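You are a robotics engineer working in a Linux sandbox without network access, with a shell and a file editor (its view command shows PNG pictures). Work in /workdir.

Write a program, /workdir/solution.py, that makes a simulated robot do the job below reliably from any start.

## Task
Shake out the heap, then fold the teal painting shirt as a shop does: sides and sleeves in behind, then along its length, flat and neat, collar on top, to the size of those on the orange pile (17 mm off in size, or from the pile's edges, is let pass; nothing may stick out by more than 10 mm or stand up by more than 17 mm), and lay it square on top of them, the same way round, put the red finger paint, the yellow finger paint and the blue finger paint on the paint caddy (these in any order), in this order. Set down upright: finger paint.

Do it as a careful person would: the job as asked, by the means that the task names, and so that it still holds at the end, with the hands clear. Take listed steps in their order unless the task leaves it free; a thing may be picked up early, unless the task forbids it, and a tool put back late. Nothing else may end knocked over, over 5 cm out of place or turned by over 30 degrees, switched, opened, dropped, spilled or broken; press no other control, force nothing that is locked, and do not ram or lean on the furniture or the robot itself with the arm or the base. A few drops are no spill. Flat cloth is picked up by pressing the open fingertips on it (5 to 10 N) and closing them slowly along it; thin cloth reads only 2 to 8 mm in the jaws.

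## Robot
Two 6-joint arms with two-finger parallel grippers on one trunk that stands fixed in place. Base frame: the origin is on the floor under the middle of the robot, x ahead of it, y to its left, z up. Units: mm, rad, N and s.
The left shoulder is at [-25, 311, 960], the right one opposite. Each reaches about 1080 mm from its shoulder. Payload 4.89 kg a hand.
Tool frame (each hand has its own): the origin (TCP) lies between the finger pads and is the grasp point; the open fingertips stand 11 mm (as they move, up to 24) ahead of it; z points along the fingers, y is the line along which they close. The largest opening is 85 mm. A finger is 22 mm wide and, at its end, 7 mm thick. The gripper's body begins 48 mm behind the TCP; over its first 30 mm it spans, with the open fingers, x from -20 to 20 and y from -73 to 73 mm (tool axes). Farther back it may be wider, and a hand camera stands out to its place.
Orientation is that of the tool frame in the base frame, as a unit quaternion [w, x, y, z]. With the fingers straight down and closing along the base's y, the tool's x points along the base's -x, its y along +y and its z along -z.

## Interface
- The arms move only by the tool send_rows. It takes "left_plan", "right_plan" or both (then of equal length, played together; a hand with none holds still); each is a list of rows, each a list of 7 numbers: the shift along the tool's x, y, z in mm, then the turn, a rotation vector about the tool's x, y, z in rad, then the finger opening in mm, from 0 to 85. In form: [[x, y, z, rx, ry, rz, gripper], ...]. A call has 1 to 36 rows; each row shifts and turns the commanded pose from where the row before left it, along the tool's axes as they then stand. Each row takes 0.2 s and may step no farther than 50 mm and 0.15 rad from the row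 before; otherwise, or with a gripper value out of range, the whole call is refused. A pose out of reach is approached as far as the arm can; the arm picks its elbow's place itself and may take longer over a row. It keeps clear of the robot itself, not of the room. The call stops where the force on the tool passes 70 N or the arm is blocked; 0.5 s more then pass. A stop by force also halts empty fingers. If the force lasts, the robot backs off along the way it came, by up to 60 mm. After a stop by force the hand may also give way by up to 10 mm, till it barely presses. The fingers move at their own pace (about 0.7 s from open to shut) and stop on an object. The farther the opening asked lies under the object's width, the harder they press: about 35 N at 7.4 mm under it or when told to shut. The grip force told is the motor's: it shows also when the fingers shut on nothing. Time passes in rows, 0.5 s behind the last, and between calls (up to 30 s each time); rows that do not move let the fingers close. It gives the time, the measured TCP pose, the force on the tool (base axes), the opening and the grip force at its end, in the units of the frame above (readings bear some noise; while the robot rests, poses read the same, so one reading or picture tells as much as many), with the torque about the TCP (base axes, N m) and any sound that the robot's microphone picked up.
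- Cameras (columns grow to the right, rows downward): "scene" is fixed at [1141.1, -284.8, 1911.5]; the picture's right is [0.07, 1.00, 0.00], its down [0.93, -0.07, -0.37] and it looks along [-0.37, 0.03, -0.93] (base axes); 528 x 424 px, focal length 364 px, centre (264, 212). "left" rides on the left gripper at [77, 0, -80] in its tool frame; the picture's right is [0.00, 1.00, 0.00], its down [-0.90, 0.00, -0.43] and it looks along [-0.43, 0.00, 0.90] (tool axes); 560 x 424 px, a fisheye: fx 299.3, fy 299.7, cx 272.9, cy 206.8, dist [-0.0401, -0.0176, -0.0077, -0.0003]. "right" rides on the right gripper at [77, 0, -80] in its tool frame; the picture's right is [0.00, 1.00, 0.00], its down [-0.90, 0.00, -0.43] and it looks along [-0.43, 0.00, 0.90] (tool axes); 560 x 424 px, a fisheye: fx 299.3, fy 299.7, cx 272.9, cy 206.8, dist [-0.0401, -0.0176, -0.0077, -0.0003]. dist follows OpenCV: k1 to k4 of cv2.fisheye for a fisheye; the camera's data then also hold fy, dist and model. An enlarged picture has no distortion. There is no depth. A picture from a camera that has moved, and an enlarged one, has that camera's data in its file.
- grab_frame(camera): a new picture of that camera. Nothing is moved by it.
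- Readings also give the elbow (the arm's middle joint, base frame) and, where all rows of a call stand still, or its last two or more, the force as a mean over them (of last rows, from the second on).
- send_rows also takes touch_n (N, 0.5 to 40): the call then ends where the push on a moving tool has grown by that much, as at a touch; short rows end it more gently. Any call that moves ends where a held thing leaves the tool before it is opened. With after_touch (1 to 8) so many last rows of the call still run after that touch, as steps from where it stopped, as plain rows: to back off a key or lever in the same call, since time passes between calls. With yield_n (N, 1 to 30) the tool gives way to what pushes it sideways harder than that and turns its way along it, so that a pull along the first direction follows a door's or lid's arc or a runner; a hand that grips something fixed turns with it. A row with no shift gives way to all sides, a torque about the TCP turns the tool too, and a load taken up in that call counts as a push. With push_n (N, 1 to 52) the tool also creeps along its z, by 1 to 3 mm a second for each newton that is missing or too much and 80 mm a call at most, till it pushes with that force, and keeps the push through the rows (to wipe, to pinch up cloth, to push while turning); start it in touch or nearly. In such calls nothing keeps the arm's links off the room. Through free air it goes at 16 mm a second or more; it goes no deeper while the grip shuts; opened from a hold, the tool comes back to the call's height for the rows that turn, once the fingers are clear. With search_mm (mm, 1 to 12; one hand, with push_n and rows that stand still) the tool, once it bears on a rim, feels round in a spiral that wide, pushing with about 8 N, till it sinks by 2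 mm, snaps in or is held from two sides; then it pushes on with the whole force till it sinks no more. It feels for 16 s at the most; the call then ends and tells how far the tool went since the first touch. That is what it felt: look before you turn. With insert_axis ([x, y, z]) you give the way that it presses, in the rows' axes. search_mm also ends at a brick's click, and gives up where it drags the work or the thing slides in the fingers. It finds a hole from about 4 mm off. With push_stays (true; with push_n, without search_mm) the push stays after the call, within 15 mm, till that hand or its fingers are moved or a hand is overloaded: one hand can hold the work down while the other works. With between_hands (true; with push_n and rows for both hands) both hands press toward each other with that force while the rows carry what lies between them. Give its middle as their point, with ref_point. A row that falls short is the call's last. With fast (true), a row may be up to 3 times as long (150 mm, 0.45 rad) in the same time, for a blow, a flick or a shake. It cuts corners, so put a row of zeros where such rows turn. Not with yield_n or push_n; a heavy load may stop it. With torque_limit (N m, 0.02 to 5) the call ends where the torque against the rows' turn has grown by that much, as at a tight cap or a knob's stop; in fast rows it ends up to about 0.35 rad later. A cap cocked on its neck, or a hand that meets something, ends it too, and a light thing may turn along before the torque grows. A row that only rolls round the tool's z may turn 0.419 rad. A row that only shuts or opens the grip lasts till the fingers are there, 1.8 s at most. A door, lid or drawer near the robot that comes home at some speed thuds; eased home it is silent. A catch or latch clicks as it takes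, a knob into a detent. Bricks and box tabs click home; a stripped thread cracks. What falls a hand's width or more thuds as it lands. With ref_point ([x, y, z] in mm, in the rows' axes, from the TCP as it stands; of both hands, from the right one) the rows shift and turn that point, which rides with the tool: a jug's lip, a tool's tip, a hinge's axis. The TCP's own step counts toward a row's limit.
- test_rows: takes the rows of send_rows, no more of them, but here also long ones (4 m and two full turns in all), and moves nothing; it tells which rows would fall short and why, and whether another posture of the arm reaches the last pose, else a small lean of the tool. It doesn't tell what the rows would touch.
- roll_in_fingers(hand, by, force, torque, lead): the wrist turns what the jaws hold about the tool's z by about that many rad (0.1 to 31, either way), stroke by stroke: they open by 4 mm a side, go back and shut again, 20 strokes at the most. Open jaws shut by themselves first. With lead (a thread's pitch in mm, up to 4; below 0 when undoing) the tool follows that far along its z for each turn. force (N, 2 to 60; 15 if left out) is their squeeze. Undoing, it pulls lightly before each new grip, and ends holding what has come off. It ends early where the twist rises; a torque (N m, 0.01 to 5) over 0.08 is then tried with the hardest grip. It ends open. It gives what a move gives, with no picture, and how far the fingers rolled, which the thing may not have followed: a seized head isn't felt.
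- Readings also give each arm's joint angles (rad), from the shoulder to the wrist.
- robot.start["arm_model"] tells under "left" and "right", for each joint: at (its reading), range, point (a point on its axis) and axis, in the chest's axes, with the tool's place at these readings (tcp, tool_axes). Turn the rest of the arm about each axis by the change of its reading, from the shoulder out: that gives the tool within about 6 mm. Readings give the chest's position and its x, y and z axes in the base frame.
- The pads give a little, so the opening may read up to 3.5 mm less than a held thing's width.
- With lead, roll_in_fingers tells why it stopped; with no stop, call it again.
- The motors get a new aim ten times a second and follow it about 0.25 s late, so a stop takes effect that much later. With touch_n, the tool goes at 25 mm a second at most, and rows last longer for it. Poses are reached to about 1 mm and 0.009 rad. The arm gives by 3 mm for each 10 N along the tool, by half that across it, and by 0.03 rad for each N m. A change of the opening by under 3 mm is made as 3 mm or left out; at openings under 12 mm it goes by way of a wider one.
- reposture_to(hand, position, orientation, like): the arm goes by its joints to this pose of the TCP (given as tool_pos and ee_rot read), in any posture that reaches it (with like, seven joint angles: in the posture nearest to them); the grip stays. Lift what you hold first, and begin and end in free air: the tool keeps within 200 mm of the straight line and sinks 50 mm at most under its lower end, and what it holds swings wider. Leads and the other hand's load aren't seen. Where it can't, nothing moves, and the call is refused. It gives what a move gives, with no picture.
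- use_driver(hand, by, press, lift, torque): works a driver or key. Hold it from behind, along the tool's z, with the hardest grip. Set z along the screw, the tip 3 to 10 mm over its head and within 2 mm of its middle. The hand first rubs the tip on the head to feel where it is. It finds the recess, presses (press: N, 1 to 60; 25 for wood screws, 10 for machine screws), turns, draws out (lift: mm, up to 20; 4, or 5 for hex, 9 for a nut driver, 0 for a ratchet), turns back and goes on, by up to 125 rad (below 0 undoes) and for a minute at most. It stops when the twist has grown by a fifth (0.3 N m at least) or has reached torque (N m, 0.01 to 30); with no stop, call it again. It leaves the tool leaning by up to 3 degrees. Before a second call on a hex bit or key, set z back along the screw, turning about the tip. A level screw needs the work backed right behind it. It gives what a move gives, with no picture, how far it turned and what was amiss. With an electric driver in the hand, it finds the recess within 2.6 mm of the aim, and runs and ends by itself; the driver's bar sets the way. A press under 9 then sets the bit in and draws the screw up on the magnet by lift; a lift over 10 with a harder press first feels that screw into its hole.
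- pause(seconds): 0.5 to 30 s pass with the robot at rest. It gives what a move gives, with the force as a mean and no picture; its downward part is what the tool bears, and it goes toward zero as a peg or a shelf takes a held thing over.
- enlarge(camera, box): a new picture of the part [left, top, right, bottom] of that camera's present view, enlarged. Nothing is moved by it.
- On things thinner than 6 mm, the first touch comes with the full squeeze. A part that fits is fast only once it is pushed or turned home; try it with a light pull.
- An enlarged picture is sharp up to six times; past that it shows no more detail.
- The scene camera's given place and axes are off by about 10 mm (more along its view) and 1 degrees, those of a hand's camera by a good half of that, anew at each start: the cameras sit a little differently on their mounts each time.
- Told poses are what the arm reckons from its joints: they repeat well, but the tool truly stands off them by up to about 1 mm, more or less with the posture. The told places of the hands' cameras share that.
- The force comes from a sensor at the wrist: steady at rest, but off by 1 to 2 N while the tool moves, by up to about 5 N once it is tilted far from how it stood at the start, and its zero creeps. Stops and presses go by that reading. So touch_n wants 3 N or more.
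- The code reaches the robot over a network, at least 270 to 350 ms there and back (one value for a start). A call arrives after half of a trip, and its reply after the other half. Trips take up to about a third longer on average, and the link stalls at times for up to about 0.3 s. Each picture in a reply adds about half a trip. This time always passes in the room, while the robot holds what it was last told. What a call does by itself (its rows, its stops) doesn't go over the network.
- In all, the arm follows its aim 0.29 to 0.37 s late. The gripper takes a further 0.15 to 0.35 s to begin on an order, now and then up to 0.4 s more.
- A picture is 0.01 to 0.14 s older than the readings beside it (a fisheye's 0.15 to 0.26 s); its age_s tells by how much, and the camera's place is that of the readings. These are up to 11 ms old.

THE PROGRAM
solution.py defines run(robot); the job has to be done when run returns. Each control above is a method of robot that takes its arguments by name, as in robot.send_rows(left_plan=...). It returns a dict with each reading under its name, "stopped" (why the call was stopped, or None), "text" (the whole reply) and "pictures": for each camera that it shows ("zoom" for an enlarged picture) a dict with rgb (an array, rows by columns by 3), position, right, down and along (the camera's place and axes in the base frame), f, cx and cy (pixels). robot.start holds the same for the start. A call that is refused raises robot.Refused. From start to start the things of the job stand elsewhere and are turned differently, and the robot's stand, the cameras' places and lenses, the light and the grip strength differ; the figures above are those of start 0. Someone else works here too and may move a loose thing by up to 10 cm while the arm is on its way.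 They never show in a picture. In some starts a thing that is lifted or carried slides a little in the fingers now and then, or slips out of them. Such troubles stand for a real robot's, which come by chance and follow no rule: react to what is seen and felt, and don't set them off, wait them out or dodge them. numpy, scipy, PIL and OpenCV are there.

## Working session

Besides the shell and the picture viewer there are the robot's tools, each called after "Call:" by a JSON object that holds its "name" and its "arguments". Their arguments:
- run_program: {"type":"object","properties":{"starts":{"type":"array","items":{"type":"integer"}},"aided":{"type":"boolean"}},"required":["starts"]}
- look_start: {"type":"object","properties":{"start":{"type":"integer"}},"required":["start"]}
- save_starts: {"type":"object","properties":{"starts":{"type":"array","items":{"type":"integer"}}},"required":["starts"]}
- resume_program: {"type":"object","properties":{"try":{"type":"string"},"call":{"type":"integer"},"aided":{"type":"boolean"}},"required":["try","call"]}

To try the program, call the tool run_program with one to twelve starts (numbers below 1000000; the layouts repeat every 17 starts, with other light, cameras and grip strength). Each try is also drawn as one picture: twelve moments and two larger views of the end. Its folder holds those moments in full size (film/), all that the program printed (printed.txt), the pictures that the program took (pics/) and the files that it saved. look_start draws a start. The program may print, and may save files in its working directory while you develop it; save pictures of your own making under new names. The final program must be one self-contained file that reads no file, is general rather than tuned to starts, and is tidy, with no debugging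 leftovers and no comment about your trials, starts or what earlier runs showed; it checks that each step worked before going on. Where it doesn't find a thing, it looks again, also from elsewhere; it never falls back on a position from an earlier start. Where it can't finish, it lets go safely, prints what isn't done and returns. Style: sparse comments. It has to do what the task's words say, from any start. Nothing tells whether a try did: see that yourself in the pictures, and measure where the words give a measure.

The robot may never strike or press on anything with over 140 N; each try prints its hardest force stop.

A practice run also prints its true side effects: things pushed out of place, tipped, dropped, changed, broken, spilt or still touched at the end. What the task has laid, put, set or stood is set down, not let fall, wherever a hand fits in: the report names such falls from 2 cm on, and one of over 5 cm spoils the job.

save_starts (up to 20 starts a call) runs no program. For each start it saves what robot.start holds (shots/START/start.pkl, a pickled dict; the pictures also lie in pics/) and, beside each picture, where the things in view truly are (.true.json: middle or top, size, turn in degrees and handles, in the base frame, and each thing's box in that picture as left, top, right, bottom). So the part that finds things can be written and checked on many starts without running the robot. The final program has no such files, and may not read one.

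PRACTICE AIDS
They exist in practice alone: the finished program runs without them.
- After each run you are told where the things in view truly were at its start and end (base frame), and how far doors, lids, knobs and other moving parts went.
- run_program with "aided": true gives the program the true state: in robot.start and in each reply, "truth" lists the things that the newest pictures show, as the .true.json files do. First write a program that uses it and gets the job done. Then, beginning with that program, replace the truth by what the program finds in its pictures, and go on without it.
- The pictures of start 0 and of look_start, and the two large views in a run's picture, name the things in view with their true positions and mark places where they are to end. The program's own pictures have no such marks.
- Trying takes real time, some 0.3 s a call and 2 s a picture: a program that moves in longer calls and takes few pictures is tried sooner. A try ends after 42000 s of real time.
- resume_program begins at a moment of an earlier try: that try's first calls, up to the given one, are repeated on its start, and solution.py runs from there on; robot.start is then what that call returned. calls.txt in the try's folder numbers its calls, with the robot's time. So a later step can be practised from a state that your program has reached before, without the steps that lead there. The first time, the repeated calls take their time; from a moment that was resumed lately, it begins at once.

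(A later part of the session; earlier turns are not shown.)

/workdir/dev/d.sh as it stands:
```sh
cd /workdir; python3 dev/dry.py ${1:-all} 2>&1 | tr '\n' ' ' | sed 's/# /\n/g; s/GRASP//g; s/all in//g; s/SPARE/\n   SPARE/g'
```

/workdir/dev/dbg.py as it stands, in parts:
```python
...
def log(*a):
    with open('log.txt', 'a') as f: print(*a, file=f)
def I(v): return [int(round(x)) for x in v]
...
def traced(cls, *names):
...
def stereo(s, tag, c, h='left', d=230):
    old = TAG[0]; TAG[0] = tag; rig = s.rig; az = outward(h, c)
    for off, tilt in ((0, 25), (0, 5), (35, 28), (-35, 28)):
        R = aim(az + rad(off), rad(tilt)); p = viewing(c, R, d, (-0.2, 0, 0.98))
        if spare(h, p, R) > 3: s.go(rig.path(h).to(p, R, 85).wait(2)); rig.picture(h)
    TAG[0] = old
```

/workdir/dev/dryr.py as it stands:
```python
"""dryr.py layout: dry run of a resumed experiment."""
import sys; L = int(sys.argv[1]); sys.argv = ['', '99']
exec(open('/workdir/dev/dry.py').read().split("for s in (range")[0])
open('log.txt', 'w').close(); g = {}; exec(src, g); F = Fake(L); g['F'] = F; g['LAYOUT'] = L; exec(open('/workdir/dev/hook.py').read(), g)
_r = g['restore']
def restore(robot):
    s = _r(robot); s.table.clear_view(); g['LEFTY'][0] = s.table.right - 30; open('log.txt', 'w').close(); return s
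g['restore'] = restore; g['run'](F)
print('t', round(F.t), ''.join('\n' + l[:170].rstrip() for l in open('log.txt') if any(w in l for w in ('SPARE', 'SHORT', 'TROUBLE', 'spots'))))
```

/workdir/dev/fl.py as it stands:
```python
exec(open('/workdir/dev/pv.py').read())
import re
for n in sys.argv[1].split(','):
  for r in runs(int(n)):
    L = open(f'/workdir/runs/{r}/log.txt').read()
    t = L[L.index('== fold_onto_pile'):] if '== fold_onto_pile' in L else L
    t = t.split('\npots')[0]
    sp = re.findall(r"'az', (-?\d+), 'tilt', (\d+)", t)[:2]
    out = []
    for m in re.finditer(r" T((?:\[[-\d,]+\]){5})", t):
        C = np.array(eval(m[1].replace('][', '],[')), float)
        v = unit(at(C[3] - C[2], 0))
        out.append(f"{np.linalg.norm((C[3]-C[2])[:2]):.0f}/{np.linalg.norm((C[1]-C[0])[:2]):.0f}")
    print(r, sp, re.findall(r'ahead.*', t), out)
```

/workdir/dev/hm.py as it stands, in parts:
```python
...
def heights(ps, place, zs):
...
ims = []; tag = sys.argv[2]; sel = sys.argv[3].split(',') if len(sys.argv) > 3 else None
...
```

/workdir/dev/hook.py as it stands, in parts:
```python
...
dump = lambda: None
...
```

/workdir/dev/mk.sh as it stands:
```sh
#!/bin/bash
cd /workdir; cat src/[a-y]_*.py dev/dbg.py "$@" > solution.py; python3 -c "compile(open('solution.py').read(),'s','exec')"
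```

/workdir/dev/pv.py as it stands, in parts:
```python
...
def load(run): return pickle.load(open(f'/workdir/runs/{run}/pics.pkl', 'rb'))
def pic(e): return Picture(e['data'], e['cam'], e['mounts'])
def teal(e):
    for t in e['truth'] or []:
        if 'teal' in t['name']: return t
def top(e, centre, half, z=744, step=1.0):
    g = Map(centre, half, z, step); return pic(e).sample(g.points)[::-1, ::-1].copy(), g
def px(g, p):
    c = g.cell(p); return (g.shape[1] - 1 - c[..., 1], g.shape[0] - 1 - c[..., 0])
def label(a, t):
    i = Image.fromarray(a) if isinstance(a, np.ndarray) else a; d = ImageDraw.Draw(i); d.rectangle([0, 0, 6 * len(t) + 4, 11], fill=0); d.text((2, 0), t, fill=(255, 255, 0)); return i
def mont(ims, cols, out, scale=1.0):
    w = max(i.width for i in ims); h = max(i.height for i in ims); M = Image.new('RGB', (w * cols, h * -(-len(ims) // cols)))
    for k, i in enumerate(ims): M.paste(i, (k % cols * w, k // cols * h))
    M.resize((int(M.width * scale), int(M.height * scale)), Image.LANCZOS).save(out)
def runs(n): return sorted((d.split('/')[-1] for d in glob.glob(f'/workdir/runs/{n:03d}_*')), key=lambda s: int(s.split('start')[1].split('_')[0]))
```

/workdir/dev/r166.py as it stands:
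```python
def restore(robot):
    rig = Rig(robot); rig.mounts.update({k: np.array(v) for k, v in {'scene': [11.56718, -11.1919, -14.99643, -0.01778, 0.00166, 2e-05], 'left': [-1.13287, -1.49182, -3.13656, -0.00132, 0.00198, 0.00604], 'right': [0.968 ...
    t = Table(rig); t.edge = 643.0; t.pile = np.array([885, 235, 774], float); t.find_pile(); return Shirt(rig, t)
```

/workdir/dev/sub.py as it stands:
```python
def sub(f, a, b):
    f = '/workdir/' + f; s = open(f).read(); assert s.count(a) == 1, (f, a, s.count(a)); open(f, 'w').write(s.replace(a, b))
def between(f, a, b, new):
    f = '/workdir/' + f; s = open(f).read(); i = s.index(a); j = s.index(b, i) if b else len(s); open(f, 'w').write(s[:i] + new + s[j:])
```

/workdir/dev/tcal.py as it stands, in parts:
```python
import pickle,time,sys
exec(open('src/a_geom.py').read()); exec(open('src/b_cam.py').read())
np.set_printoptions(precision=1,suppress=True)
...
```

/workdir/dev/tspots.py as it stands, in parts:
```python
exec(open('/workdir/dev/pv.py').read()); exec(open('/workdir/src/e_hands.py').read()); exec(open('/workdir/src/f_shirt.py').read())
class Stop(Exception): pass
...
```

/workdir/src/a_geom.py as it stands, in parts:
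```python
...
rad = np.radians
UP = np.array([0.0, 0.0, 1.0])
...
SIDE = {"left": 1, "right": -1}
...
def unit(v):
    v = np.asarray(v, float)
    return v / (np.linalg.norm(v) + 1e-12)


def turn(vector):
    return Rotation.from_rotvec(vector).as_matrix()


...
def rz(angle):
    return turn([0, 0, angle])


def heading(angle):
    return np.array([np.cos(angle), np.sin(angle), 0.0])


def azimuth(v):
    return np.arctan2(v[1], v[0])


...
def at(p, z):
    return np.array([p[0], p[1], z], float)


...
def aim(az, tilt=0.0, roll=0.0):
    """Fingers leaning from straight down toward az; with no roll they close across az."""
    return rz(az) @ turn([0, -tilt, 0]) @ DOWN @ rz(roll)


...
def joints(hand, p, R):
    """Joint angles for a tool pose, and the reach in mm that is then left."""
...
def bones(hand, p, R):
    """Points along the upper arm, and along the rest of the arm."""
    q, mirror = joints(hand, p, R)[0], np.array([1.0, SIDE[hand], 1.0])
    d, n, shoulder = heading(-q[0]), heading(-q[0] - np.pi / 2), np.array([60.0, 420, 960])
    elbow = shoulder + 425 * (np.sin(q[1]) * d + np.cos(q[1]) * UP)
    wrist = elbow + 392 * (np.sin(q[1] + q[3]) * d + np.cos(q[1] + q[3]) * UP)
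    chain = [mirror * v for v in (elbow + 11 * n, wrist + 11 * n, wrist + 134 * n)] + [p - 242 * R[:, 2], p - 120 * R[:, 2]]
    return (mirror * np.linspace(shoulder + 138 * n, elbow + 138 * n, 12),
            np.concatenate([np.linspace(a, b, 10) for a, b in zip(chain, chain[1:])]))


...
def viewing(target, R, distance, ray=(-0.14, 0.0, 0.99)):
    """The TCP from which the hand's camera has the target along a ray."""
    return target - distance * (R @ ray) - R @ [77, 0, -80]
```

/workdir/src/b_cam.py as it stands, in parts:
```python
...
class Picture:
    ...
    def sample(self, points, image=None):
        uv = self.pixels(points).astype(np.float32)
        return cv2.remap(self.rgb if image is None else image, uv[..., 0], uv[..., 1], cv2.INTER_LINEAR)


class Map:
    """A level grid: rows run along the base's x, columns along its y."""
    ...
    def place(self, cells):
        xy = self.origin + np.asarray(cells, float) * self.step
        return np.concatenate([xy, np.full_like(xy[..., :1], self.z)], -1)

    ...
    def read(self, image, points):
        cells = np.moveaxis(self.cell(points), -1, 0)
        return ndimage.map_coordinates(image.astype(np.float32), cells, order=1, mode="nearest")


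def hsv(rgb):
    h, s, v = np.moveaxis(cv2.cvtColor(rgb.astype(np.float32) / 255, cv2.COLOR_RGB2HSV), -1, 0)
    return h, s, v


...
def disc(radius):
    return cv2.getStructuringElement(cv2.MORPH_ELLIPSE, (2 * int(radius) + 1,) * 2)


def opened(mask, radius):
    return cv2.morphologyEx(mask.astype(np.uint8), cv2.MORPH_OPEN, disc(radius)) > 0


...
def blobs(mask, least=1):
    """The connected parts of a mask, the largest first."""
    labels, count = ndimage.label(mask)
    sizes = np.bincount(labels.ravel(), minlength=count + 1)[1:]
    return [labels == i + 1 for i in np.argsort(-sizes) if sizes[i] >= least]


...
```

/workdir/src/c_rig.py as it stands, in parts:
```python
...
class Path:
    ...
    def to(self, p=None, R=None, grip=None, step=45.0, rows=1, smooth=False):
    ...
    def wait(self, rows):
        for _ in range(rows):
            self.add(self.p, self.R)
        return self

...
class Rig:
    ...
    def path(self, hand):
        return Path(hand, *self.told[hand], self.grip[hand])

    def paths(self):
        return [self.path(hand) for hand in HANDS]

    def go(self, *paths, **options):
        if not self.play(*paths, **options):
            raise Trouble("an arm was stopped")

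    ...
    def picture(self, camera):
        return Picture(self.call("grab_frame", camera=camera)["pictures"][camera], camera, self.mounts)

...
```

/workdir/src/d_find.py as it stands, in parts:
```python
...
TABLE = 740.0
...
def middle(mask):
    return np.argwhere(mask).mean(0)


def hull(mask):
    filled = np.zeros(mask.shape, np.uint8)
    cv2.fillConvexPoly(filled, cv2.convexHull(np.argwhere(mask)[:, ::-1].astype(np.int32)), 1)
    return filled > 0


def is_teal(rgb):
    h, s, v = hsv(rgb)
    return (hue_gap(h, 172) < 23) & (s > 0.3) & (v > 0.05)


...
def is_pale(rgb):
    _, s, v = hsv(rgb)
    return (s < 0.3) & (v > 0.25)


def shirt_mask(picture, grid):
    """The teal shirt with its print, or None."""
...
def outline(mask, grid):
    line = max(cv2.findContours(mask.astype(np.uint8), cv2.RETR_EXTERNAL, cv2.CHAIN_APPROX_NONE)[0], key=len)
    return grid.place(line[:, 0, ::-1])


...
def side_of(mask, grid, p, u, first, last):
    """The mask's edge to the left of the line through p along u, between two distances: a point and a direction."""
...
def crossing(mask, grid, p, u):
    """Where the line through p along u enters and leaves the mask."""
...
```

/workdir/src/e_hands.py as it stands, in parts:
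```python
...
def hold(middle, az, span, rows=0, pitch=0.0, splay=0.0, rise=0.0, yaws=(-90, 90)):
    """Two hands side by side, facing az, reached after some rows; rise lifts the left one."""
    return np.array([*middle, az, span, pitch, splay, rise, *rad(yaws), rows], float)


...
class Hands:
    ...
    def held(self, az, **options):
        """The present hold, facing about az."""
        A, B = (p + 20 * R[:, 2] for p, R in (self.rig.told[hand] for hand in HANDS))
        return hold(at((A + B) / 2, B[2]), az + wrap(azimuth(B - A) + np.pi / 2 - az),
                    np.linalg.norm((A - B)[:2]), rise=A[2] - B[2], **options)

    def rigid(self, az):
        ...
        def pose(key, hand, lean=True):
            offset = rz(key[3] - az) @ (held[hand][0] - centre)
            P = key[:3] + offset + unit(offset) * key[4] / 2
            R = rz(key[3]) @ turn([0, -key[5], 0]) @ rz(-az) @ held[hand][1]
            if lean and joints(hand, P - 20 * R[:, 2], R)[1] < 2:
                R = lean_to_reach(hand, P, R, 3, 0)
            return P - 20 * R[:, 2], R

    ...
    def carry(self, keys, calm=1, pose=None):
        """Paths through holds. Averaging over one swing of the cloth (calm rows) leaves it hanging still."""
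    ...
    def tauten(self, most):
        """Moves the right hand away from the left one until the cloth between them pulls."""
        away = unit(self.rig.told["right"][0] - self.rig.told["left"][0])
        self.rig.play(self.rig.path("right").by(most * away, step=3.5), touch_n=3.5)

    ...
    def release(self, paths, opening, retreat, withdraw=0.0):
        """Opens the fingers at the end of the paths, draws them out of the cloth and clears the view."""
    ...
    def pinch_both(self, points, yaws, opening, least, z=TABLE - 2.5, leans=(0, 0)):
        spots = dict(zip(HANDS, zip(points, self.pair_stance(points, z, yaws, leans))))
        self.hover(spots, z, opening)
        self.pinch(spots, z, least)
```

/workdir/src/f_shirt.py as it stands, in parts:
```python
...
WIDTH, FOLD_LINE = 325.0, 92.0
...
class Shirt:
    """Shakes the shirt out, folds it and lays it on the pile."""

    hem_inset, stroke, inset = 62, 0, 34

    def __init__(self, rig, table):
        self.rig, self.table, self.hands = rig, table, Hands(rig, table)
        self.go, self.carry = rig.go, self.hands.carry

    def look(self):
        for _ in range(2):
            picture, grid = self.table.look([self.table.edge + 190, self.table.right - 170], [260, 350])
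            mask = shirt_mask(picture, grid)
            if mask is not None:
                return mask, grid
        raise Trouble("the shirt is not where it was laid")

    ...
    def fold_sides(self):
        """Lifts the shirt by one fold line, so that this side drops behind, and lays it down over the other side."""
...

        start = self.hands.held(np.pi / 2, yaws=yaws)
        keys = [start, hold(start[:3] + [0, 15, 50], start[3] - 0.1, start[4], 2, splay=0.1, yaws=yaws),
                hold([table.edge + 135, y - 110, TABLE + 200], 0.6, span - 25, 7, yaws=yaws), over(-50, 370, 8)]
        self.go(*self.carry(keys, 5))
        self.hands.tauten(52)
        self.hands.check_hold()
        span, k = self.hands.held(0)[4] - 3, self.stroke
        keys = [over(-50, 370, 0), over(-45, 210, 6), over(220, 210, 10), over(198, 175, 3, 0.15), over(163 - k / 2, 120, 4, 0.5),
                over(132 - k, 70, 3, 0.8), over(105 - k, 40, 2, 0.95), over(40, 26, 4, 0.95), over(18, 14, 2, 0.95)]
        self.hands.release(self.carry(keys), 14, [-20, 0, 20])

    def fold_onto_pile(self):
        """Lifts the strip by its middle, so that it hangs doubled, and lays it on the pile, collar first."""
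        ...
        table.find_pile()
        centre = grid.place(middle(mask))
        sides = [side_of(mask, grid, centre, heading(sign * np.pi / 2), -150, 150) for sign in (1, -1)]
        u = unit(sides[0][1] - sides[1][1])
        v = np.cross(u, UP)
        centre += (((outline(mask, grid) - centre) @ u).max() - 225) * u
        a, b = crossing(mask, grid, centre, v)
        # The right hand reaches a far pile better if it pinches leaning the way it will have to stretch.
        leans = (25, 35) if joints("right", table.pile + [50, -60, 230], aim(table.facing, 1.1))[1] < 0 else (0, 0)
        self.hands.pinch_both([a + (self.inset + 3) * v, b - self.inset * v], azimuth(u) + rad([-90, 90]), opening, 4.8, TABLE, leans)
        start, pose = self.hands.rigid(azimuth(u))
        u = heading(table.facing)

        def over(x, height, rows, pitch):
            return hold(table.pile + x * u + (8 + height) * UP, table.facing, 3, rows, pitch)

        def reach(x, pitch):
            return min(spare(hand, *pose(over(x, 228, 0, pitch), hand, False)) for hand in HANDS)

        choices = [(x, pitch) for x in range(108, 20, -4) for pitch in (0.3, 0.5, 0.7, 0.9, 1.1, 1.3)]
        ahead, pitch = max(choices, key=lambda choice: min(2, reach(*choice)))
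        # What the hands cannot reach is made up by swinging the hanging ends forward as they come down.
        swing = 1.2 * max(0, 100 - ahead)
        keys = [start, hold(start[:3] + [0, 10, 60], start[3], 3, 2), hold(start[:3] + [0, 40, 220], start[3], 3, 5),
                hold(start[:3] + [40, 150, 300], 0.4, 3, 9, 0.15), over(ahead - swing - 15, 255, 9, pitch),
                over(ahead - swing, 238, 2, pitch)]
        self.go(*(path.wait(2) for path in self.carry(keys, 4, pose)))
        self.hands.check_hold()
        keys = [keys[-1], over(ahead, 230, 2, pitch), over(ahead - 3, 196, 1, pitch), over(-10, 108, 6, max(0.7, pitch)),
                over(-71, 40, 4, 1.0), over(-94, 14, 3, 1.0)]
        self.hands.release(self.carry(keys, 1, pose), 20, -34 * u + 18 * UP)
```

View /workdir/pics/st.png

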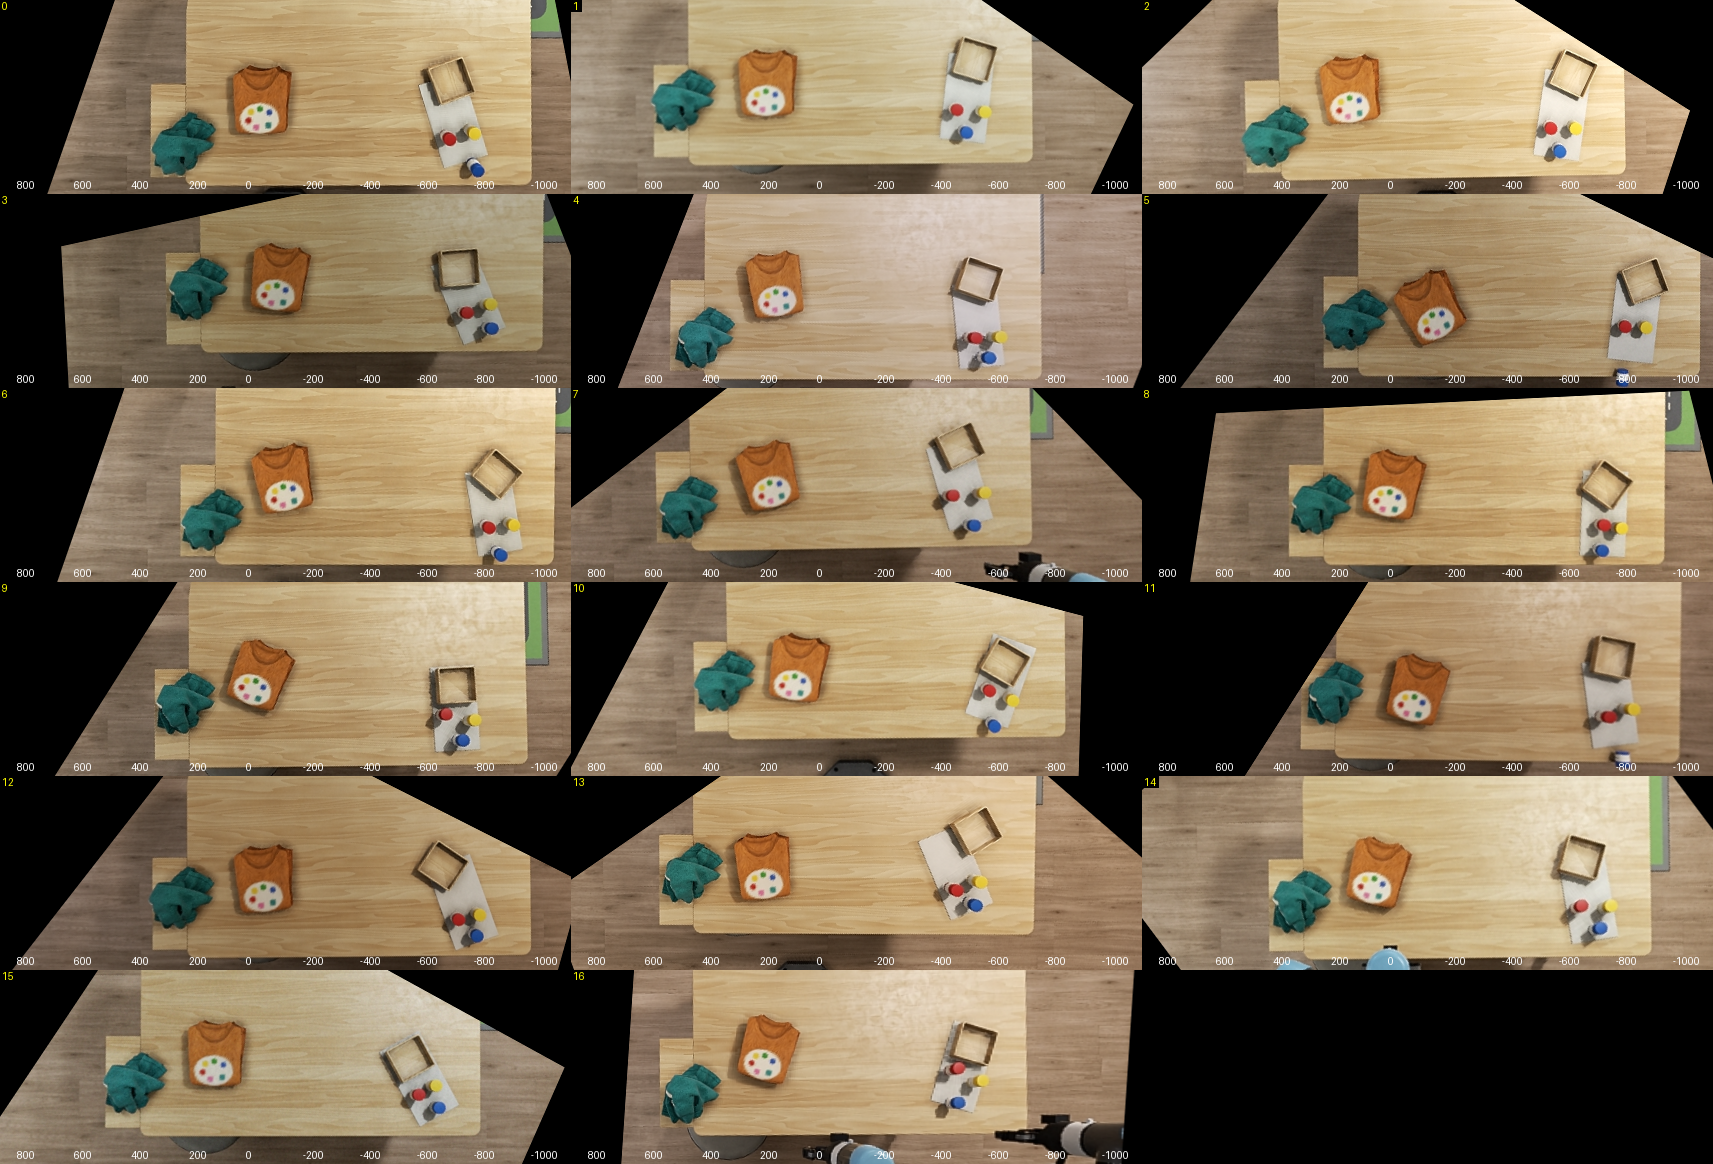

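```bash
cd /workdir; python3 - <<'E'
exec(open('/workdir/dev/sub.py').read())
print(open('/workdir/dev/sub.py').read())
E
cat > dev/x5.py <<'E'
traced(Shirt, 'fold_onto_pile')
def state(s, tag):
    T = s.rig.truth; C = np.array(T['own_corners'] + [T['neck']]); P = s.rig.told['left'][0] + 20 * s.rig.told['left'][1][:, 2]
    log('  >>', tag, 'hand', I(P - [s.table.edge, 0, TABLE])[::2], 'h0 h1 t2 t3 n', *[f"({c[0]-P[0]:.0f},{c[2]-TABLE:.0f})" for c in C], 'top', T['top_z'])
def widths(s):
    mask, grid = s.look(); P = s.rig.told['left'][0] + 20 * s.rig.told['left'][1][:, 2]
    log('  >> far', [round(crossing(mask, grid, P - [0, d, 0], heading(0))[1][0] - P[0]) for d in (20, 100, 180, 260, 330)])
def run(robot):
    s = restore(robot); self = s; table = s.table; s.hem_inset = 48; rig = s.rig
    try:
        TAG[0] = 'fold_sides'
        mask, grid = self.look()
        rim, centre = outline(mask, grid), grid.place(middle(mask))
        hem, v = side_of(mask, grid, centre, heading(-np.pi / 2), -110, 110)
        u = np.cross(UP, v)
        side = crossing(mask, grid, hem - 55 * u, v)[1] + 55 * u
        left, right = (rim[np.argmax(rim @ (-u + 0.25 * sign * v))] for sign in (-1, 1))
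        across = unit(unit(right - left) + v)
        shoulder = crossing(mask, grid, right + (FOLD_LINE - 55) * across, np.cross(UP, across))[0]
        points = [shoulder + 14 * u, side - (WIDTH / 2 - FOLD_LINE) * v - self.hem_inset * u]
        self.hands.pinch_both(points, [azimuth(u)] * 2, 30, 3.0)
        span, yaws = 363.0 - self.hem_inset, (-90, -90)
        x, y = table.rim[table.rim[:, 0] < table.edge + 220, :2].T
        y = (y + 0.7 * np.maximum(0, x - table.edge - 173)).min(initial=table.right + 60) - 46

        def over(x, height, rows, pitch=0.0):
            return hold([table.edge + x, y - span / 2, TABLE + height], 0, span, rows, pitch, yaws=yaws)

        start = self.hands.held(np.pi / 2, yaws=yaws)
        keys = [start, hold(start[:3] + [0, 15, 50], start[3] - 0.1, start[4], 2, splay=0.1, yaws=yaws),
                hold([table.edge + 135, y - 110, TABLE + 200], 0.6, span - 25, 7, yaws=yaws), over(-50, 370, 8)]
        self.go(*self.carry(keys, 5))
        self.hands.tauten(52)
        span = self.hands.held(0)[4] - 3
        fwd = lambda x, h: [(-50, 370, 0), (-45, h, 6), (x, h, 10)]
        LAYS = {'A': [fwd(220, 210), [(198, 175, 3, .15), (163, 120, 4, .5), (132, 70, 3, .8)], [(105, 40, 2, .95)], [(40, 26, 4, .95), (18, 14, 2, .95)]],
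                'B': [fwd(230, 205) + [(208, 170, 3, .2), (175, 120, 4, .6), (148, 75, 3, .95), (135, 58, 1, .95)], [(65, 46, 5, .95)], [(32, 28, 3, .95), (18, 14, 2, .95)]],
                'C': [fwd(230, 205) + [(208, 170, 3, .4), (170, 125, 4, .9), (135, 80, 4, 1.3)], [(100, 52, 3, 1.3)], [(45, 42, 4, 1.3), (18, 16, 3, .95)]]}
        for name, parts in LAYS.items():
            TAG[0] = 'lay' + name; last = None
            for part in parts:
                keys = ([last] if last is not None else []) + [over(*k) for k in part]; last = keys[-1]
                self.go(*self.carry(keys)); state(s, name); rig.picture('left')
            widths(s)
            if name != 'C': self.go(*self.carry([last, over(60, 200, 6), over(20, 370, 6), over(-50, 370, 3)], 3))
        self.hands.release(self.hands.paths(), 14, [-20, 0, 20]); TAG[0] = 'strip'; self.look()
        c = np.array([table.edge + 95, y - span - 50, 752]); R = aim(rad(90), rad(62), rad(90))
        self.go(rig.path('right').to(viewing(c, R, 200, (-0.3, 0, 0.954)), R, 85).wait(2)); rig.picture('right')
    except Trouble as e: log('TROUBLE', e); TAG[0] = 'trouble'; rig.picture('scene')
    finally: dump()
E
dev/mk.sh dev/r166.py dev/x5.py; sed -i "s/g\['restore'\] = restore;/g['restore'] = restore; g['state'] = g['widths'] = lambda *a: None;/" dev/dryr.py; python3 dev/dryr.py 13
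```

```text
def sub(f, a, b):
    f = '/workdir/' + f; s = open(f).read(); assert s.count(a) == 1, (f, a, s.count(a)); open(f, 'w').write(s.replace(a, b))
def between(f, a, b, new):
    f = '/workdir/' + f; s = open(f).read(); i = s.index(a); j = s.index(b, i) if b else len(s); open(f, 'w').write(s[:i] + new + s[j:])

t 78 
  spots ('left', [715, -125, 744], 'az', 0, 'tilt', 15) ('right', [929, -123, 744], 'az', 0, 'tilt', 5)
```

Call:
{"name": "resume_program", "arguments": {"try": "026_start166", "call": 46, "aided": true}}

```text
start 166: the program ran to its end; ended at 200 s after 38 calls; force stops 0; side effects: paint tub blue is still touched; picture: runs/027_start166/film.png
truly, at the start (base frame, mm): teal painting shirt middle [854.0, 490.0, 772.0], its own corners (two of the hem, then the upper outer ends) [[768.0, 479.0, 742.0], [846.0, 494.0, 741.0], [897.0, 388.0, 741.0], [801.0, 566.0, 741.0]], the middle of its top edge [942.0, 457.0, 742.0], 20% lying open; finger paint middle [808.0, -417.0, 772.0], turned -67.0 degrees; paint caddy middle [1007.0, -501.0, 759.0], turned 119.0 degrees; finger paint middle [836.0, -497.0, 772.0], turned -67.0 degrees; finger paint middle [758.0, -482.0, 772.0], turned -67.0 degrees
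truly, at the end (base frame, mm): teal painting shirt middle [742.0, -72.0, 748.0], its own corners (two of the hem, then the upper outer ends) [[697.0, -261.0, 742.0], [772.0, -251.0, 741.0], [685.0, 38.0, 741.0], [800.0, 37.0, 748.0]], the middle of its top edge [746.0, 120.0, 742.0], 47% lying open; finger paint middle [808.0, -418.0, 772.0], turned -67.0 degrees; paint caddy middle [1007.0, -501.0, 759.0], turned 119.0 degrees; finger paint middle [836.0, -497.0, 772.0], turned -67.0 degrees; finger paint middle [762.0, -495.0, 772.0], turned -78.0 degrees; paint board middle [861.0, -441.0, 743.0], turned -67.0 degrees; packing board middle [905.0, -120.0, 587.0], turned -90.0 degrees; folded painting shirt middle [883.0, 233.0, 771.0], turned -85.0 degrees; folded painting shirt middle [897.0, 229.0, 750.0], turned -87.0 degrees
```

```bash
cd /workdir; grep -E '>>|TROUBLE|SHORT|SPARE|spots' runs/027_start166/log.txt | cut -c1-200; grep -E ' send ' runs/027_start166/log.txt | head -7 | cut -c1-200; cat > /tmp/t.py <<'E'
exec(open('/workdir/dev/pv.py').read())
E = load('027_start166'); ims = []
for e in E:
    if e['cam'] != 'scene': ims.append(label(e['data']['rgb'].copy(), e['tag'] + ' ' + str(e['n'])))
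e = [e for e in E if e['tag'] == 'strip' and e['zoom']][0]; ims.append(label(top(e, [750, -70], [212, 280])[0], 'strip'))
mont(ims, 4, '/workdir/pics/st.png', 0.8)
E
python3 /tmp/t.py
```

```text
  spots ('left', [722, -126, 744], 'az', -1, 'tilt', 15) ('right', [922, -135, 744], 'az', -1, 'tilt', 0)
  >> A hand [220, 210] h0 h1 t2 t3 n (-39,169) (-60,1) (-142,14) (-24,72) (1,129) top 962.0
  >> A hand [132, 70] h0 h1 t2 t3 n (-25,16) (29,1) (-54,14) (48,5) (19,2) top 821.0
  >> A hand [105, 40] h0 h1 t2 t3 n (-6,2) (56,1) (-26,14) (75,5) (45,2) top 791.0
  >> A hand [18, 14] h0 h1 t2 t3 n (29,1) (104,1) (16,1) (120,5) (82,2) top 775.0
  >> far [162, 163, 165, 168, 168]
  >> B hand [135, 58] h0 h1 t2 t3 n (-12,2) (15,1) (-72,2) (58,5) (51,10) top 806.0
  >> B hand [65, 46] h0 h1 t2 t3 n (11,2) (85,1) (-3,2) (118,10) (79,15) top 794.0
  >> B hand [18, 14] h0 h1 t2 t3 n (32,1) (110,1) (27,1) (136,9) (84,2) top 773.0
  >> far [170, 168, 170, 173, 172]
  >> C hand [135, 80] h0 h1 t2 t3 n (-12,26) (13,1) (-74,2) (57,5) (50,16) top 826.0
  >> C hand [100, 52] h0 h1 t2 t3 n (12,2) (48,1) (-39,2) (92,5) (76,14) top 798.0
  >> C hand [15, 17] h0 h1 t2 t3 n (39,2) (115,1) (28,1) (142,8) (88,3) top 777.0
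  >> far [167, 169, 171, 176, 175]
4 send r4 t=121.0 |l[726,-128,804]F[0,1,0]o30.5|r[921,-135,800]F[1,-1,0]o30.5
5 send r15 t=123.3 |l[727,-128,768]F[-1,2,9]o30.8|r[921,-135,767]F[1,0,10]o30.5
6 send r14 t=124.7 |l[727,-128,768]F[-1,2,9]o30.8|r[921,-135,767]F[-1,-1,10]o30.5
7 send r94 t=130.6 |l[727,-128,769]F[0,0,9]o4.0|r[922,-135,767]F[1,0,12]o3.5 T[954,-196,749][957,101,751][768,162,766][759,-264,741][695,-47,742] 0.62 782
8 send r68 t=135.8 |l[593,89,1131]F[0,1,0]o3.5|r[594,-225,1130]F[0,0,-1]o3.5 T[558,-248,1065][631,-237,867][607,40,798][570,46,968][599,128,1028] 0.12 1122
9 send r22 t=138.0 stopped in row 7 (right hand): the force on the tool changed by as muc|r[594,-242,1130]F[1,2,0]o3.5 T[555,-259,1066][632,-254,868][611,27,802][571,33,972][597,121,1029] 0.13 1122
10 send r46 t=142.3 |l[861,88,971]F[0,-2,0]o3.5|r[864,-239,972]F[0,2,0]o3.5 T[824,-256,909][803,-249,741][721,29,754][839,35,812][864,122,869] 0.28 962
```

View /workdir/pics/st.png

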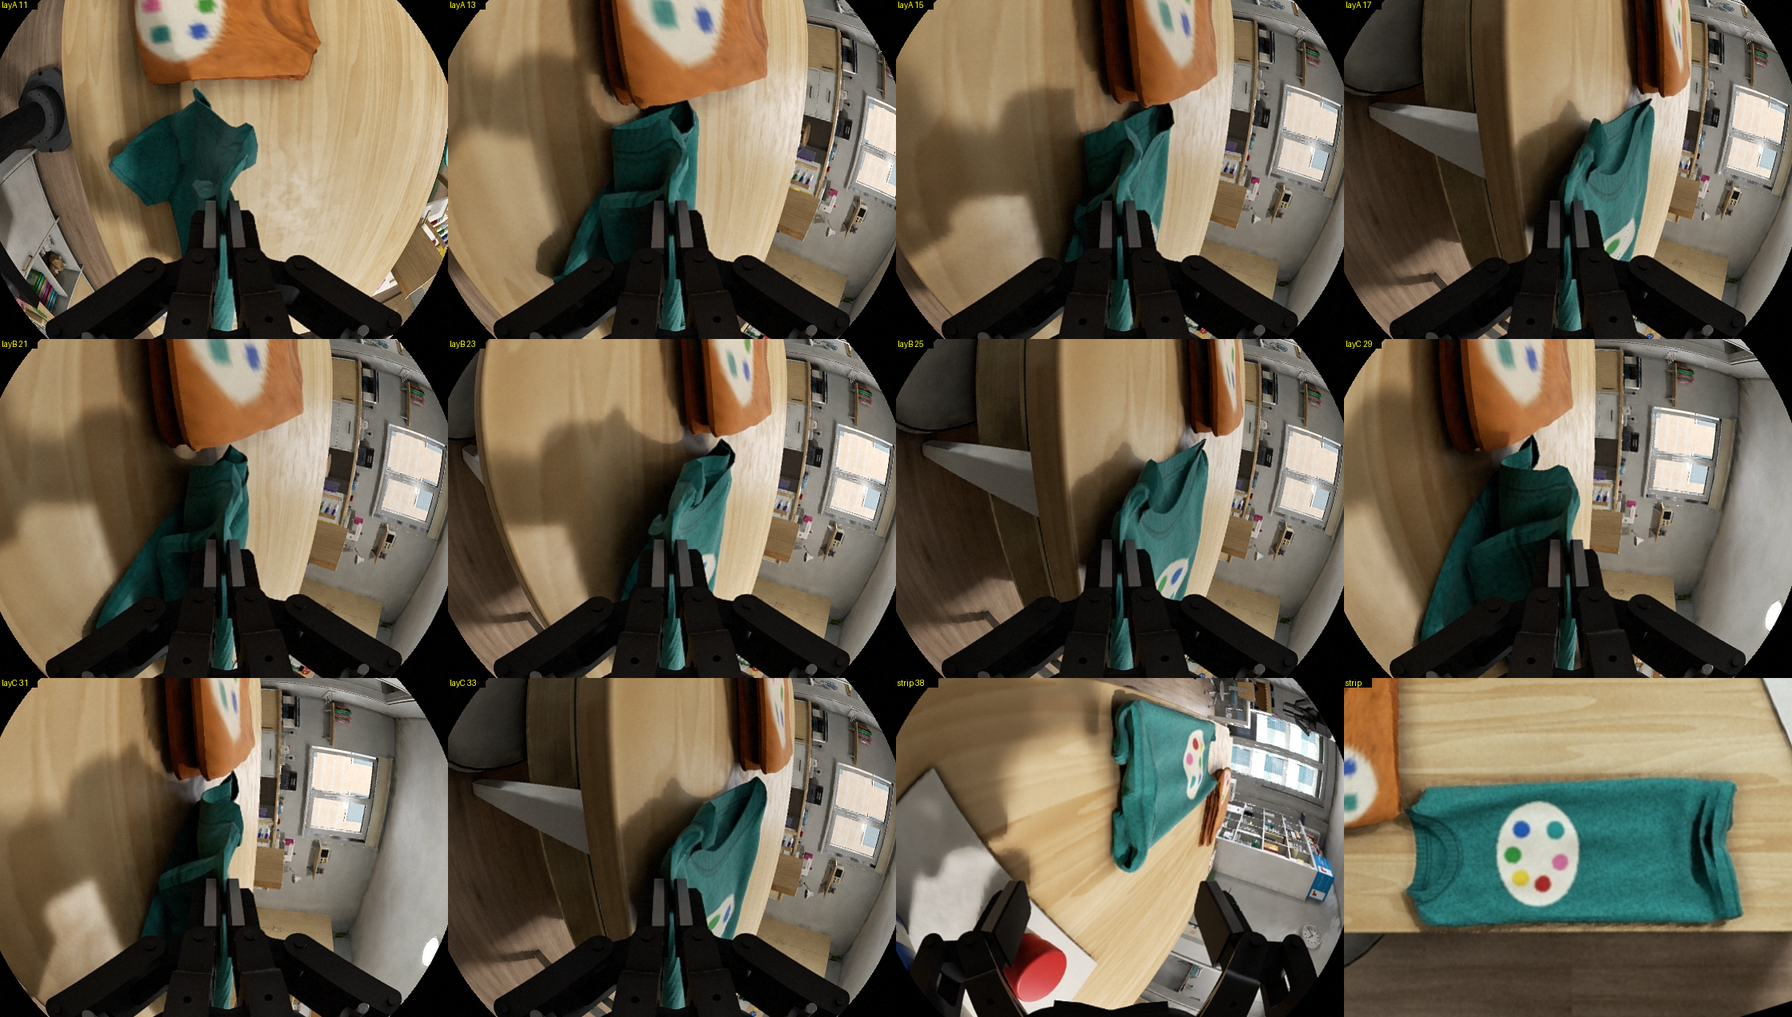

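```bash
cd /workdir
python3 - <<'E'
exec(open('/workdir/dev/sub.py').read())
sub('src/a_geom.py', "p - 120 * R[:, 2]]", "p - 65 * R[:, 2]]")
sub('src/f_shirt.py', "hem_inset, stroke, inset = 62, 0, 34", "hem_inset, stroke, inset, splay = 62, 0, 44, 0.0")
between('src/f_shirt.py', "        keys = [over(-50, 370, 0), over(-45, 210, 6)", "        self.hands.release(self.carry(keys), 14", """        keys = [over(-50, 370, 0), over(-45, 205, 6), over(232, 205, 10), over(210, 170, 3, 0.4), over(172, 125, 4, 0.9),
                over(135 - k, 80, 4, 1.3), over(100 - k, 54, 3, 1.3), over(45, 42, 4, 1.3), over(18, 16, 3, 0.95)]
""")
between('src/f_shirt.py', "        leans = (25, 35)", "        start, pose", """        leans = (25, -35) if joints("right", table.pile + [50, -60, 230], aim(table.facing, 1.1))[1] < 0 else (20, -20)
        self.hands.pinch_both([a + self.inset * v, b - self.inset * v], [azimuth(v) - np.pi * 0] * 2, opening, 4.8, TABLE, leans)
""")
sub('src/f_shirt.py', "[azimuth(v) - np.pi * 0] * 2", "[azimuth(v)] * 2")
sub('src/e_hands.py', "R = rz(key[3]) @ turn([0, -key[5], 0]) @ rz(-az) @ held[hand][1]", "R = rz(key[3]) @ turn([0, -key[5], 0]) @ turn([-key[6] * SIDE[hand], 0, 0]) @ rz(-az) @ held[hand][1]")
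sub('src/f_shirt.py', "table.facing, 3, rows, pitch)", "table.facing, 3, rows, pitch, self.splay)")
sub('src/f_shirt.py', "hold(start[:3] + [0, 40, 220], start[3], 3, 5),", "hold(start[:3] + [0, 40, 220], start[3], 3, 5, 0, self.splay),")
sub('src/f_shirt.py', "0.4, 3, 9, 0.15)", "0.4, 3, 9, 0.15, self.splay)")
E
dev/mk.sh dev/e15.py; dev/d.sh; python3 dev/dry.py 0,3,5,6,11,16 v | grep -A1 'fold_onto' | grep spots
```

```text
0 t 241   tilts [25, 25]   ahead 108 pitch 0.5  blue [ 30. 180.]  red [ 20. 180.]  yellow [20.  0.] 
1 t 167   tilts [25, 25]    
   SPARE gap fold_onto_pile -3 8 / 32 [700, -48, 985] [784, -57, 985]   ahead 60 pitch 1.1 
2 t 165   tilts [25, 25]   ahead 100 pitch 1.1 
3 t 165   tilts [40, 20]   ahead 108 pitch 1.3 
4 t 167   tilts [25, 25]   ahead 92 pitch 1.1 
5 t 251   tilts [55, 20]   ahead 108 pitch 0.5  blue [30.  0.]  yellow [ 30. 180.]  red [40.  0.] 
6 t 164   tilts [35, 20]   ahead 108 pitch 0.7 
7 t 166   tilts [25, 25]    
   SPARE gap fold_onto_pile -2 8 / 32 [700, -62, 985] [785, -71, 985]   ahead 60 pitch 1.1 
8 t 167     
   SPARE fold_sides right 33 / 69 -9 [617, -445, 787] [-0.5   1.16  0.    2.3   4.73  1.09  1.43] 483  tilts [25, 25]   ahead 108 pitch 0.5 
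9 t 166     
   SPARE fold_sides right 33 / 70 -3 [617, -471, 787] [-0.58  1.16  0.    2.3   4.71  1.02  1.4 ] 481  tilts [25, 25]   ahead 108 pitch 0.9 
10 t 163   tilts [25, 25]    
   SPARE gap fold_onto_pile -7 7 / 32 [697, -157, 964] [785, -160, 964]   ahead 108 pitch 0.9 
11 t 244   tilts [30, 20]   ahead 108 pitch 0.5  blue [ 30. 180.]  red [ 40. 180.]  yellow [30.  0.] 
12 t 165   tilts [30, 20]   ahead 108 pitch 0.5 
13 t 167   tilts [25, 25]    
   SPARE gap fold_onto_pile -3 8 / 32 [700, -43, 985] [784, -52, 985]   ahead 64 pitch 1.1 
14 t 166     
   SPARE fold_sides right 33 / 70 -13 [617, -388, 787] [-0.33  1.16  0.    2.3   4.74  1.26  1.48] 480  tilts [25, 25]   ahead 108 pitch 0.5 
15 t 163   tilts [25, 25]    
   SPARE gap fold_onto_pile -3 6 / 32 [696, -137, 938] [784, -137, 938]   ahead 108 pitch 1.1 
16 t 166   tilts [25, 25]    
   SPARE gap fold_onto_pile -5 9 / 32 [704, 2, 999] [786, -16, 1000]   ahead 40 pitch 1.1   spots ('left', [648, -331, 744], 'az', 0, 'tilt', 25) ('right', [732, -331, 744], 'az', 0, 'tilt', 25)
  spots ('left', [698, -381, 744], 'az', -15, 'tilt', 40) ('right', [782, -381, 744], 'az', 0, 'tilt', 20)
  spots ('left', [648, -461, 744], 'az', -35, 'tilt', 55) ('right', [732, -461, 744], 'az', 0, 'tilt', 20)
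  spots ('left', [648, -384, 744], 'az', -5, 'tilt', 35) ('right', [732, -384, 744], 'az', 0, 'tilt', 20)
  spots ('left', [648, -361, 744], 'az', 0, 'tilt', 30) ('right', [732, -361, 744], 'az', 0, 'tilt', 20)
  spots ('left', [698, -64, 744], 'az', 0, 'tilt', 25) ('right', [782, -64, 744], 'az', 0, 'tilt', 25)
```

```bash
cd /workdir; python3 - <<'E'
exec(open('/workdir/dev/sub.py').read())
sub('src/f_shirt.py', "over(45, 42, 4, 1.3)", "over(45, 42, 4, 1.15)")
sub('src/f_shirt.py', "hold(start[:3] + [0, 10, 60], start[3], 3, 2), hold(start[:3] + [0, 40, 220], start[3], 3, 5, 0, self.splay),", "hold(start[:3] + 60 * UP, start[3], 3, 2), hold(start[:3] + [0, 5, 220], start[3] - 0.1, 3, 5, 0, self.splay),")
E
dev/mk.sh dev/e15.py; dev/d.sh | grep -B1 SPARE
cat > dev/x6.py <<'E'
traced(Shirt, 'fold_sides', 'fold_onto_pile')
def run(robot):
    s = restore(robot); t = s.table; rig = s.rig
    try:
        s.fold_sides(); s.fold_onto_pile()
        TAG[0] = 'end'; t.look(t.pile, 200); stereo(s, 'packet3d', t.pile + 30 * UP)
    except Trouble as e: log('TROUBLE', e); TAG[0] = 'trouble'; rig.picture('scene')
    finally: dump()
E
sed -i 's/def restore(robot):/def restore(robot):\n    log("edge 643")/' dev/r166.py; dev/mk.sh dev/r166.py dev/x6.py; python3 dev/dryr.py 13
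```

```text
16 t 166   tilts [25, 25]    
   SPARE gap fold_onto_pile -1 9 / 32 [705, -23, 999] [786, -48, 1000]   ahead 40 pitch 1.1 
t 80 
  spots ('left', [715, -125, 744], 'az', 0, 'tilt', 15) ('right', [915, -123, 744], 'az', 0, 'tilt', 0)
  spots ('left', [700, -75, 744], 'az', 0, 'tilt', 25) ('right', [784, -75, 744], 'az', 0, 'tilt', 25)
```

Call:
{"name": "resume_program", "arguments": {"try": "026_start166", "call": 46, "aided": true}}

```text
start 166: the program ran to its end; ended at 208 s after 30 calls; force stops 0; side effects: none; picture: runs/028_start166/film.png
truly, at the start (base frame, mm): teal painting shirt middle [854.0, 490.0, 772.0], its own corners (two of the hem, then the upper outer ends) [[768.0, 479.0, 742.0], [846.0, 494.0, 741.0], [897.0, 388.0, 741.0], [801.0, 566.0, 741.0]], the middle of its top edge [942.0, 457.0, 742.0], 20% lying open; finger paint middle [808.0, -417.0, 772.0], turned -67.0 degrees; paint caddy middle [1007.0, -501.0, 759.0], turned 119.0 degrees; finger paint middle [836.0, -497.0, 772.0], turned -67.0 degrees; finger paint middle [758.0, -482.0, 772.0], turned -67.0 degrees
truly, at the end (base frame, mm): teal painting shirt middle [880.0, 240.0, 795.0], its own corners (two of the hem, then the upper outer ends) [[966.0, 337.0, 795.0], [975.0, 233.0, 792.0], [913.0, 267.0, 802.0], [923.0, 196.0, 802.0]], the middle of its top edge [986.0, 251.0, 785.0], 28% lying open; finger paint middle [808.0, -417.0, 772.0], turned -67.0 degrees; paint caddy middle [1007.0, -501.0, 759.0], turned 119.0 degrees; finger paint middle [836.0, -497.0, 772.0], turned -67.0 degrees; finger paint middle [758.0, -482.0, 772.0], turned -67.0 degrees; folded painting shirt middle [883.0, 233.0, 771.0], turned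 -85.0 degrees; folded painting shirt middle [897.0, 229.0, 750.0], turned -87.0 degrees; paint board middle [861.0, -441.0, 743.0], turned -67.0 degrees
```

```bash
cd /workdir; cat > dev/an.py <<'E'
"""an.py run[,run] [starts|-] [scale]: strip, packet and height map of each try, with numbers."""
exec(open('/workdir/dev/hm.py').read().split('ims = []')[0].split('"""', 2)[2]); import re
sel = sys.argv[2].split(',') if len(sys.argv) > 2 and sys.argv[2] != '-' else None; ims = []
def pts(T): return np.array(T['own_corners'] + [T['neck']])
for r in [r for n in sys.argv[1].split(',') for r in runs(int(n))]:
    s = r.split('start')[1]
    if sel and s not in sel: continue
    try: E = load(r)
    except Exception: print(s, 'no pics'); continue
    L = open(f'/workdir/runs/{r}/log.txt').read(); tiles = []; line = s + ' ' + ' '.join(re.findall(r'VAR (.*)', L))
    fs = [e for e in E if e['tag'] == 'fold_onto_pile' and e['zoom']]
    if fs:
        e = fs[0]; T = teal(e); C = pts(T); g = Map(C[4] + [0, -200, 0], [220, 300], 746); m = shirt_mask(pic(e), g)
        try:
            X = [crossing(m, g, at(C[4] + [0, -d, 0], 746), heading(0)) for d in (50, 200, 350)]
            line += f" | w {[round(x[1][0] - x[0][0]) for x in X]} h0h1t2t3n {(C[:, 0] - X[0][0][0]).round().astype(int).tolist()} top {T['top_z']:.0f}"
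        except Trouble: pass
        g = Map([0, 0], [245, 115], 0, 1.6); tiles.append(pic(e).sample(g.points @ rz(np.pi / 2).T + at(C[4] + [0, -195, 0], 746))[::-1, ::-1])
    es = [e for e in E if e['tag'] == 'end' and e['zoom']]
    if es:
        e = es[-1]; T = teal(e); P = [t for x in E for t in (x['truth'] or []) if 'folded' in t['name'] and t['centre'][2] > 765][-1]
        c = at(P['centre'], 796); Rz = rz(rad(P['yaw'] + 90)); g = Map([0, 0], [153, 135], 0, 1.0); rgb = pic(e).sample(g.points @ Rz.T + c)
        t0 = blobs(opened(is_teal(rgb), 2))[0]; m = ndimage.binary_fill_holes(blobs(opened(t0 | is_pale(rgb) & (hsv(rgb)[2] > .6) & hull(t0), 2))[0]); O = outline(m, g)
        W = []
        for x in (-85, -10, 65):
            try: a, b = crossing(m, g, np.array([x, 0, 0.]), heading(np.pi / 2)); W.append(f'{b[1]:.0f}/{a[1]:.0f}')
            except Trouble: W.append('-')
        C = (pts(T) - c) @ Rz
        line += f" | x {O[:,0].min():.0f}..{O[:,0].max():.0f} {np.ptp(O[:,0]):.0f}x{np.ptp(O[:,1]):.0f} {' '.join(W)} tips {C[2,1]-C[3,1]:.0f} n {C[4,1]:.0f} top {T['top_z']:.0f}"
        im = Image.fromarray(rgb[::-1, ::-1].copy()); ImageDraw.Draw(im).rectangle([*px(g, np.array([114.5, 94.5])), *px(g, np.array([-114.5, -94.5]))], outline='yellow'); tiles.append(np.array(im))
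        ps = [pic(e) for e in E if e['tag'] == 'packet3d' and e['cam'] != 'scene']
        if len(ps) > 1:
            Z, q = heights(ps, g.points @ Rz.T + at(c, 0), np.arange(770, 845, 1.0)); ok = (q > 0.3) & cv2.erode(m.astype(np.uint8), disc(8)).astype(bool)
            line += f" med {np.median(Z[ok]):.0f}"; col = cv2.applyColorMap(np.clip((Z - 780) * 255 / 50, 0, 255).astype(np.uint8), cv2.COLORMAP_TURBO)[..., ::-1] * ((q > 0.2) & m)[..., None]
            tiles.append(cv2.resize(col[::-1, ::-1].astype(np.uint8), None, fx=0.5, fy=0.5)); tiles[-1] = np.pad(tiles[-1], ((0, 306 - tiles[-1].shape[0]), (0, 0), (0, 0)))
    print(line.replace(', ', ','), *re.findall(r'TROUBLE.*', L))
    if tiles: ims.append(label(np.concatenate(tiles, 1), s))
mont(ims, min(3, len(ims)), '/workdir/pics/st.png', float(sys.argv[3]) if len(sys.argv) > 3 else 1.0)
E
python3 dev/an.py 26,28 166 1.4; python3 dev/fl.py 28; grep -E ' send ' runs/028_start166/log.txt | cut -c1-200 | tail -16 | head -12
```

```text
166  | w [174,168,175] h0h1t2t3n [16,116,30,125,79] top 778 | x -105..123 228x225 91/-77 101/-91 117/-103 tips 30 n 17 top 819 med 808
166  | w [181,173,177] h0h1t2t3n [50,124,42,145,83] top 770 | x -105..122 227x201 91/-80 98/-88 107/-92 tips 72 n 9 top 818 med 809
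028_start166 [('0', '25'), ('0', '25')] [] ['105/83', '104/94', '80/103', '72/104']
8 send r59 t=135.8 |l[593,90,1130]F[0,-1,0]o4.0|r[594,-211,1130]F[0,1,0]o4.0 T[556,-257,1060][631,-262,863][609,40,802][562,35,972][604,125,1038] 0.13 1122
9 send r18 t=138.0 stopped in row 6 (right hand): the force on the tool changed by as muc|r[594,-224,1131]F[1,4,-1]o4.0 T[554,-262,1059][635,-254,859][616,28,805][564,27,975][601,119,1037] 0.15 1122
10 send r82 t=146.2 |l[654,87,776]F[1,-3,1]o3.5|r[654,-225,775]F[2,2,0]o3.5 T[704,-238,742][777,-288,742][698,46,741][800,30,748][741,117,742] 0.46 774
11 send r27 t=155.1 |l[543,263,959]F[0,1,0]o13.5|r[572,-346,960]F[0,0,0]o14.5 T[699,-240,742][773,-289,742][691,39,741][794,25,748][732,110,742] 0.48 770
14 send r3 t=160.6 |l[700,-102,807]F[0,1,1]o53.5|r[785,-102,804]F[0,0,1]o54.5
15 send r12 t=163.0 |l[702,-102,767]F[-1,1,6]o54.0|r[784,-99,767]F[-1,0,8]o54.8
16 send r11 t=164.3 |l[702,-102,767]F[-2,1,8]o54.0|r[784,-98,767]F[-1,0,11]o54.8
17 send r46 t=169.3 |l[702,-102,770]F[2,1,9]o28.8|r[786,-98,770]F[-2,0,10]o28.8 T[703,-233,742][771,-281,742][690,27,741][794,13,748][732,98,742] 0.45 770
18 send r76 t=175.3 |l[701,-102,770]F[1,0,10]o6.5|r[786,-97,771]F[0,2,10]o6.0 T[696,-219,742][769,-278,742][689,17,741][792,4,748][729,88,742] 0.42 771
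19 send r101 t=182.7 |l[909,282,1026]F[1,0,2]o5.2|r[923,194,1026]F[1,0,0]o4.8 T[973,333,859][952,232,823][932,267,883][974,199,911][972,245,836] 0.11 1028
20 send r83 t=191.9 |l[544,268,957]F[0,1,0]o20.0|r[654,-104,925]F[1,0,0]o19.5 T[966,337,795][975,233,792][913,267,802][923,196,802][986,251,785] 0.28 818
21 send r2 t=195.0 |l[543,267,960]F[0,0,0]o20.0|r[574,-344,962]F[0,0,0]o19.5
```

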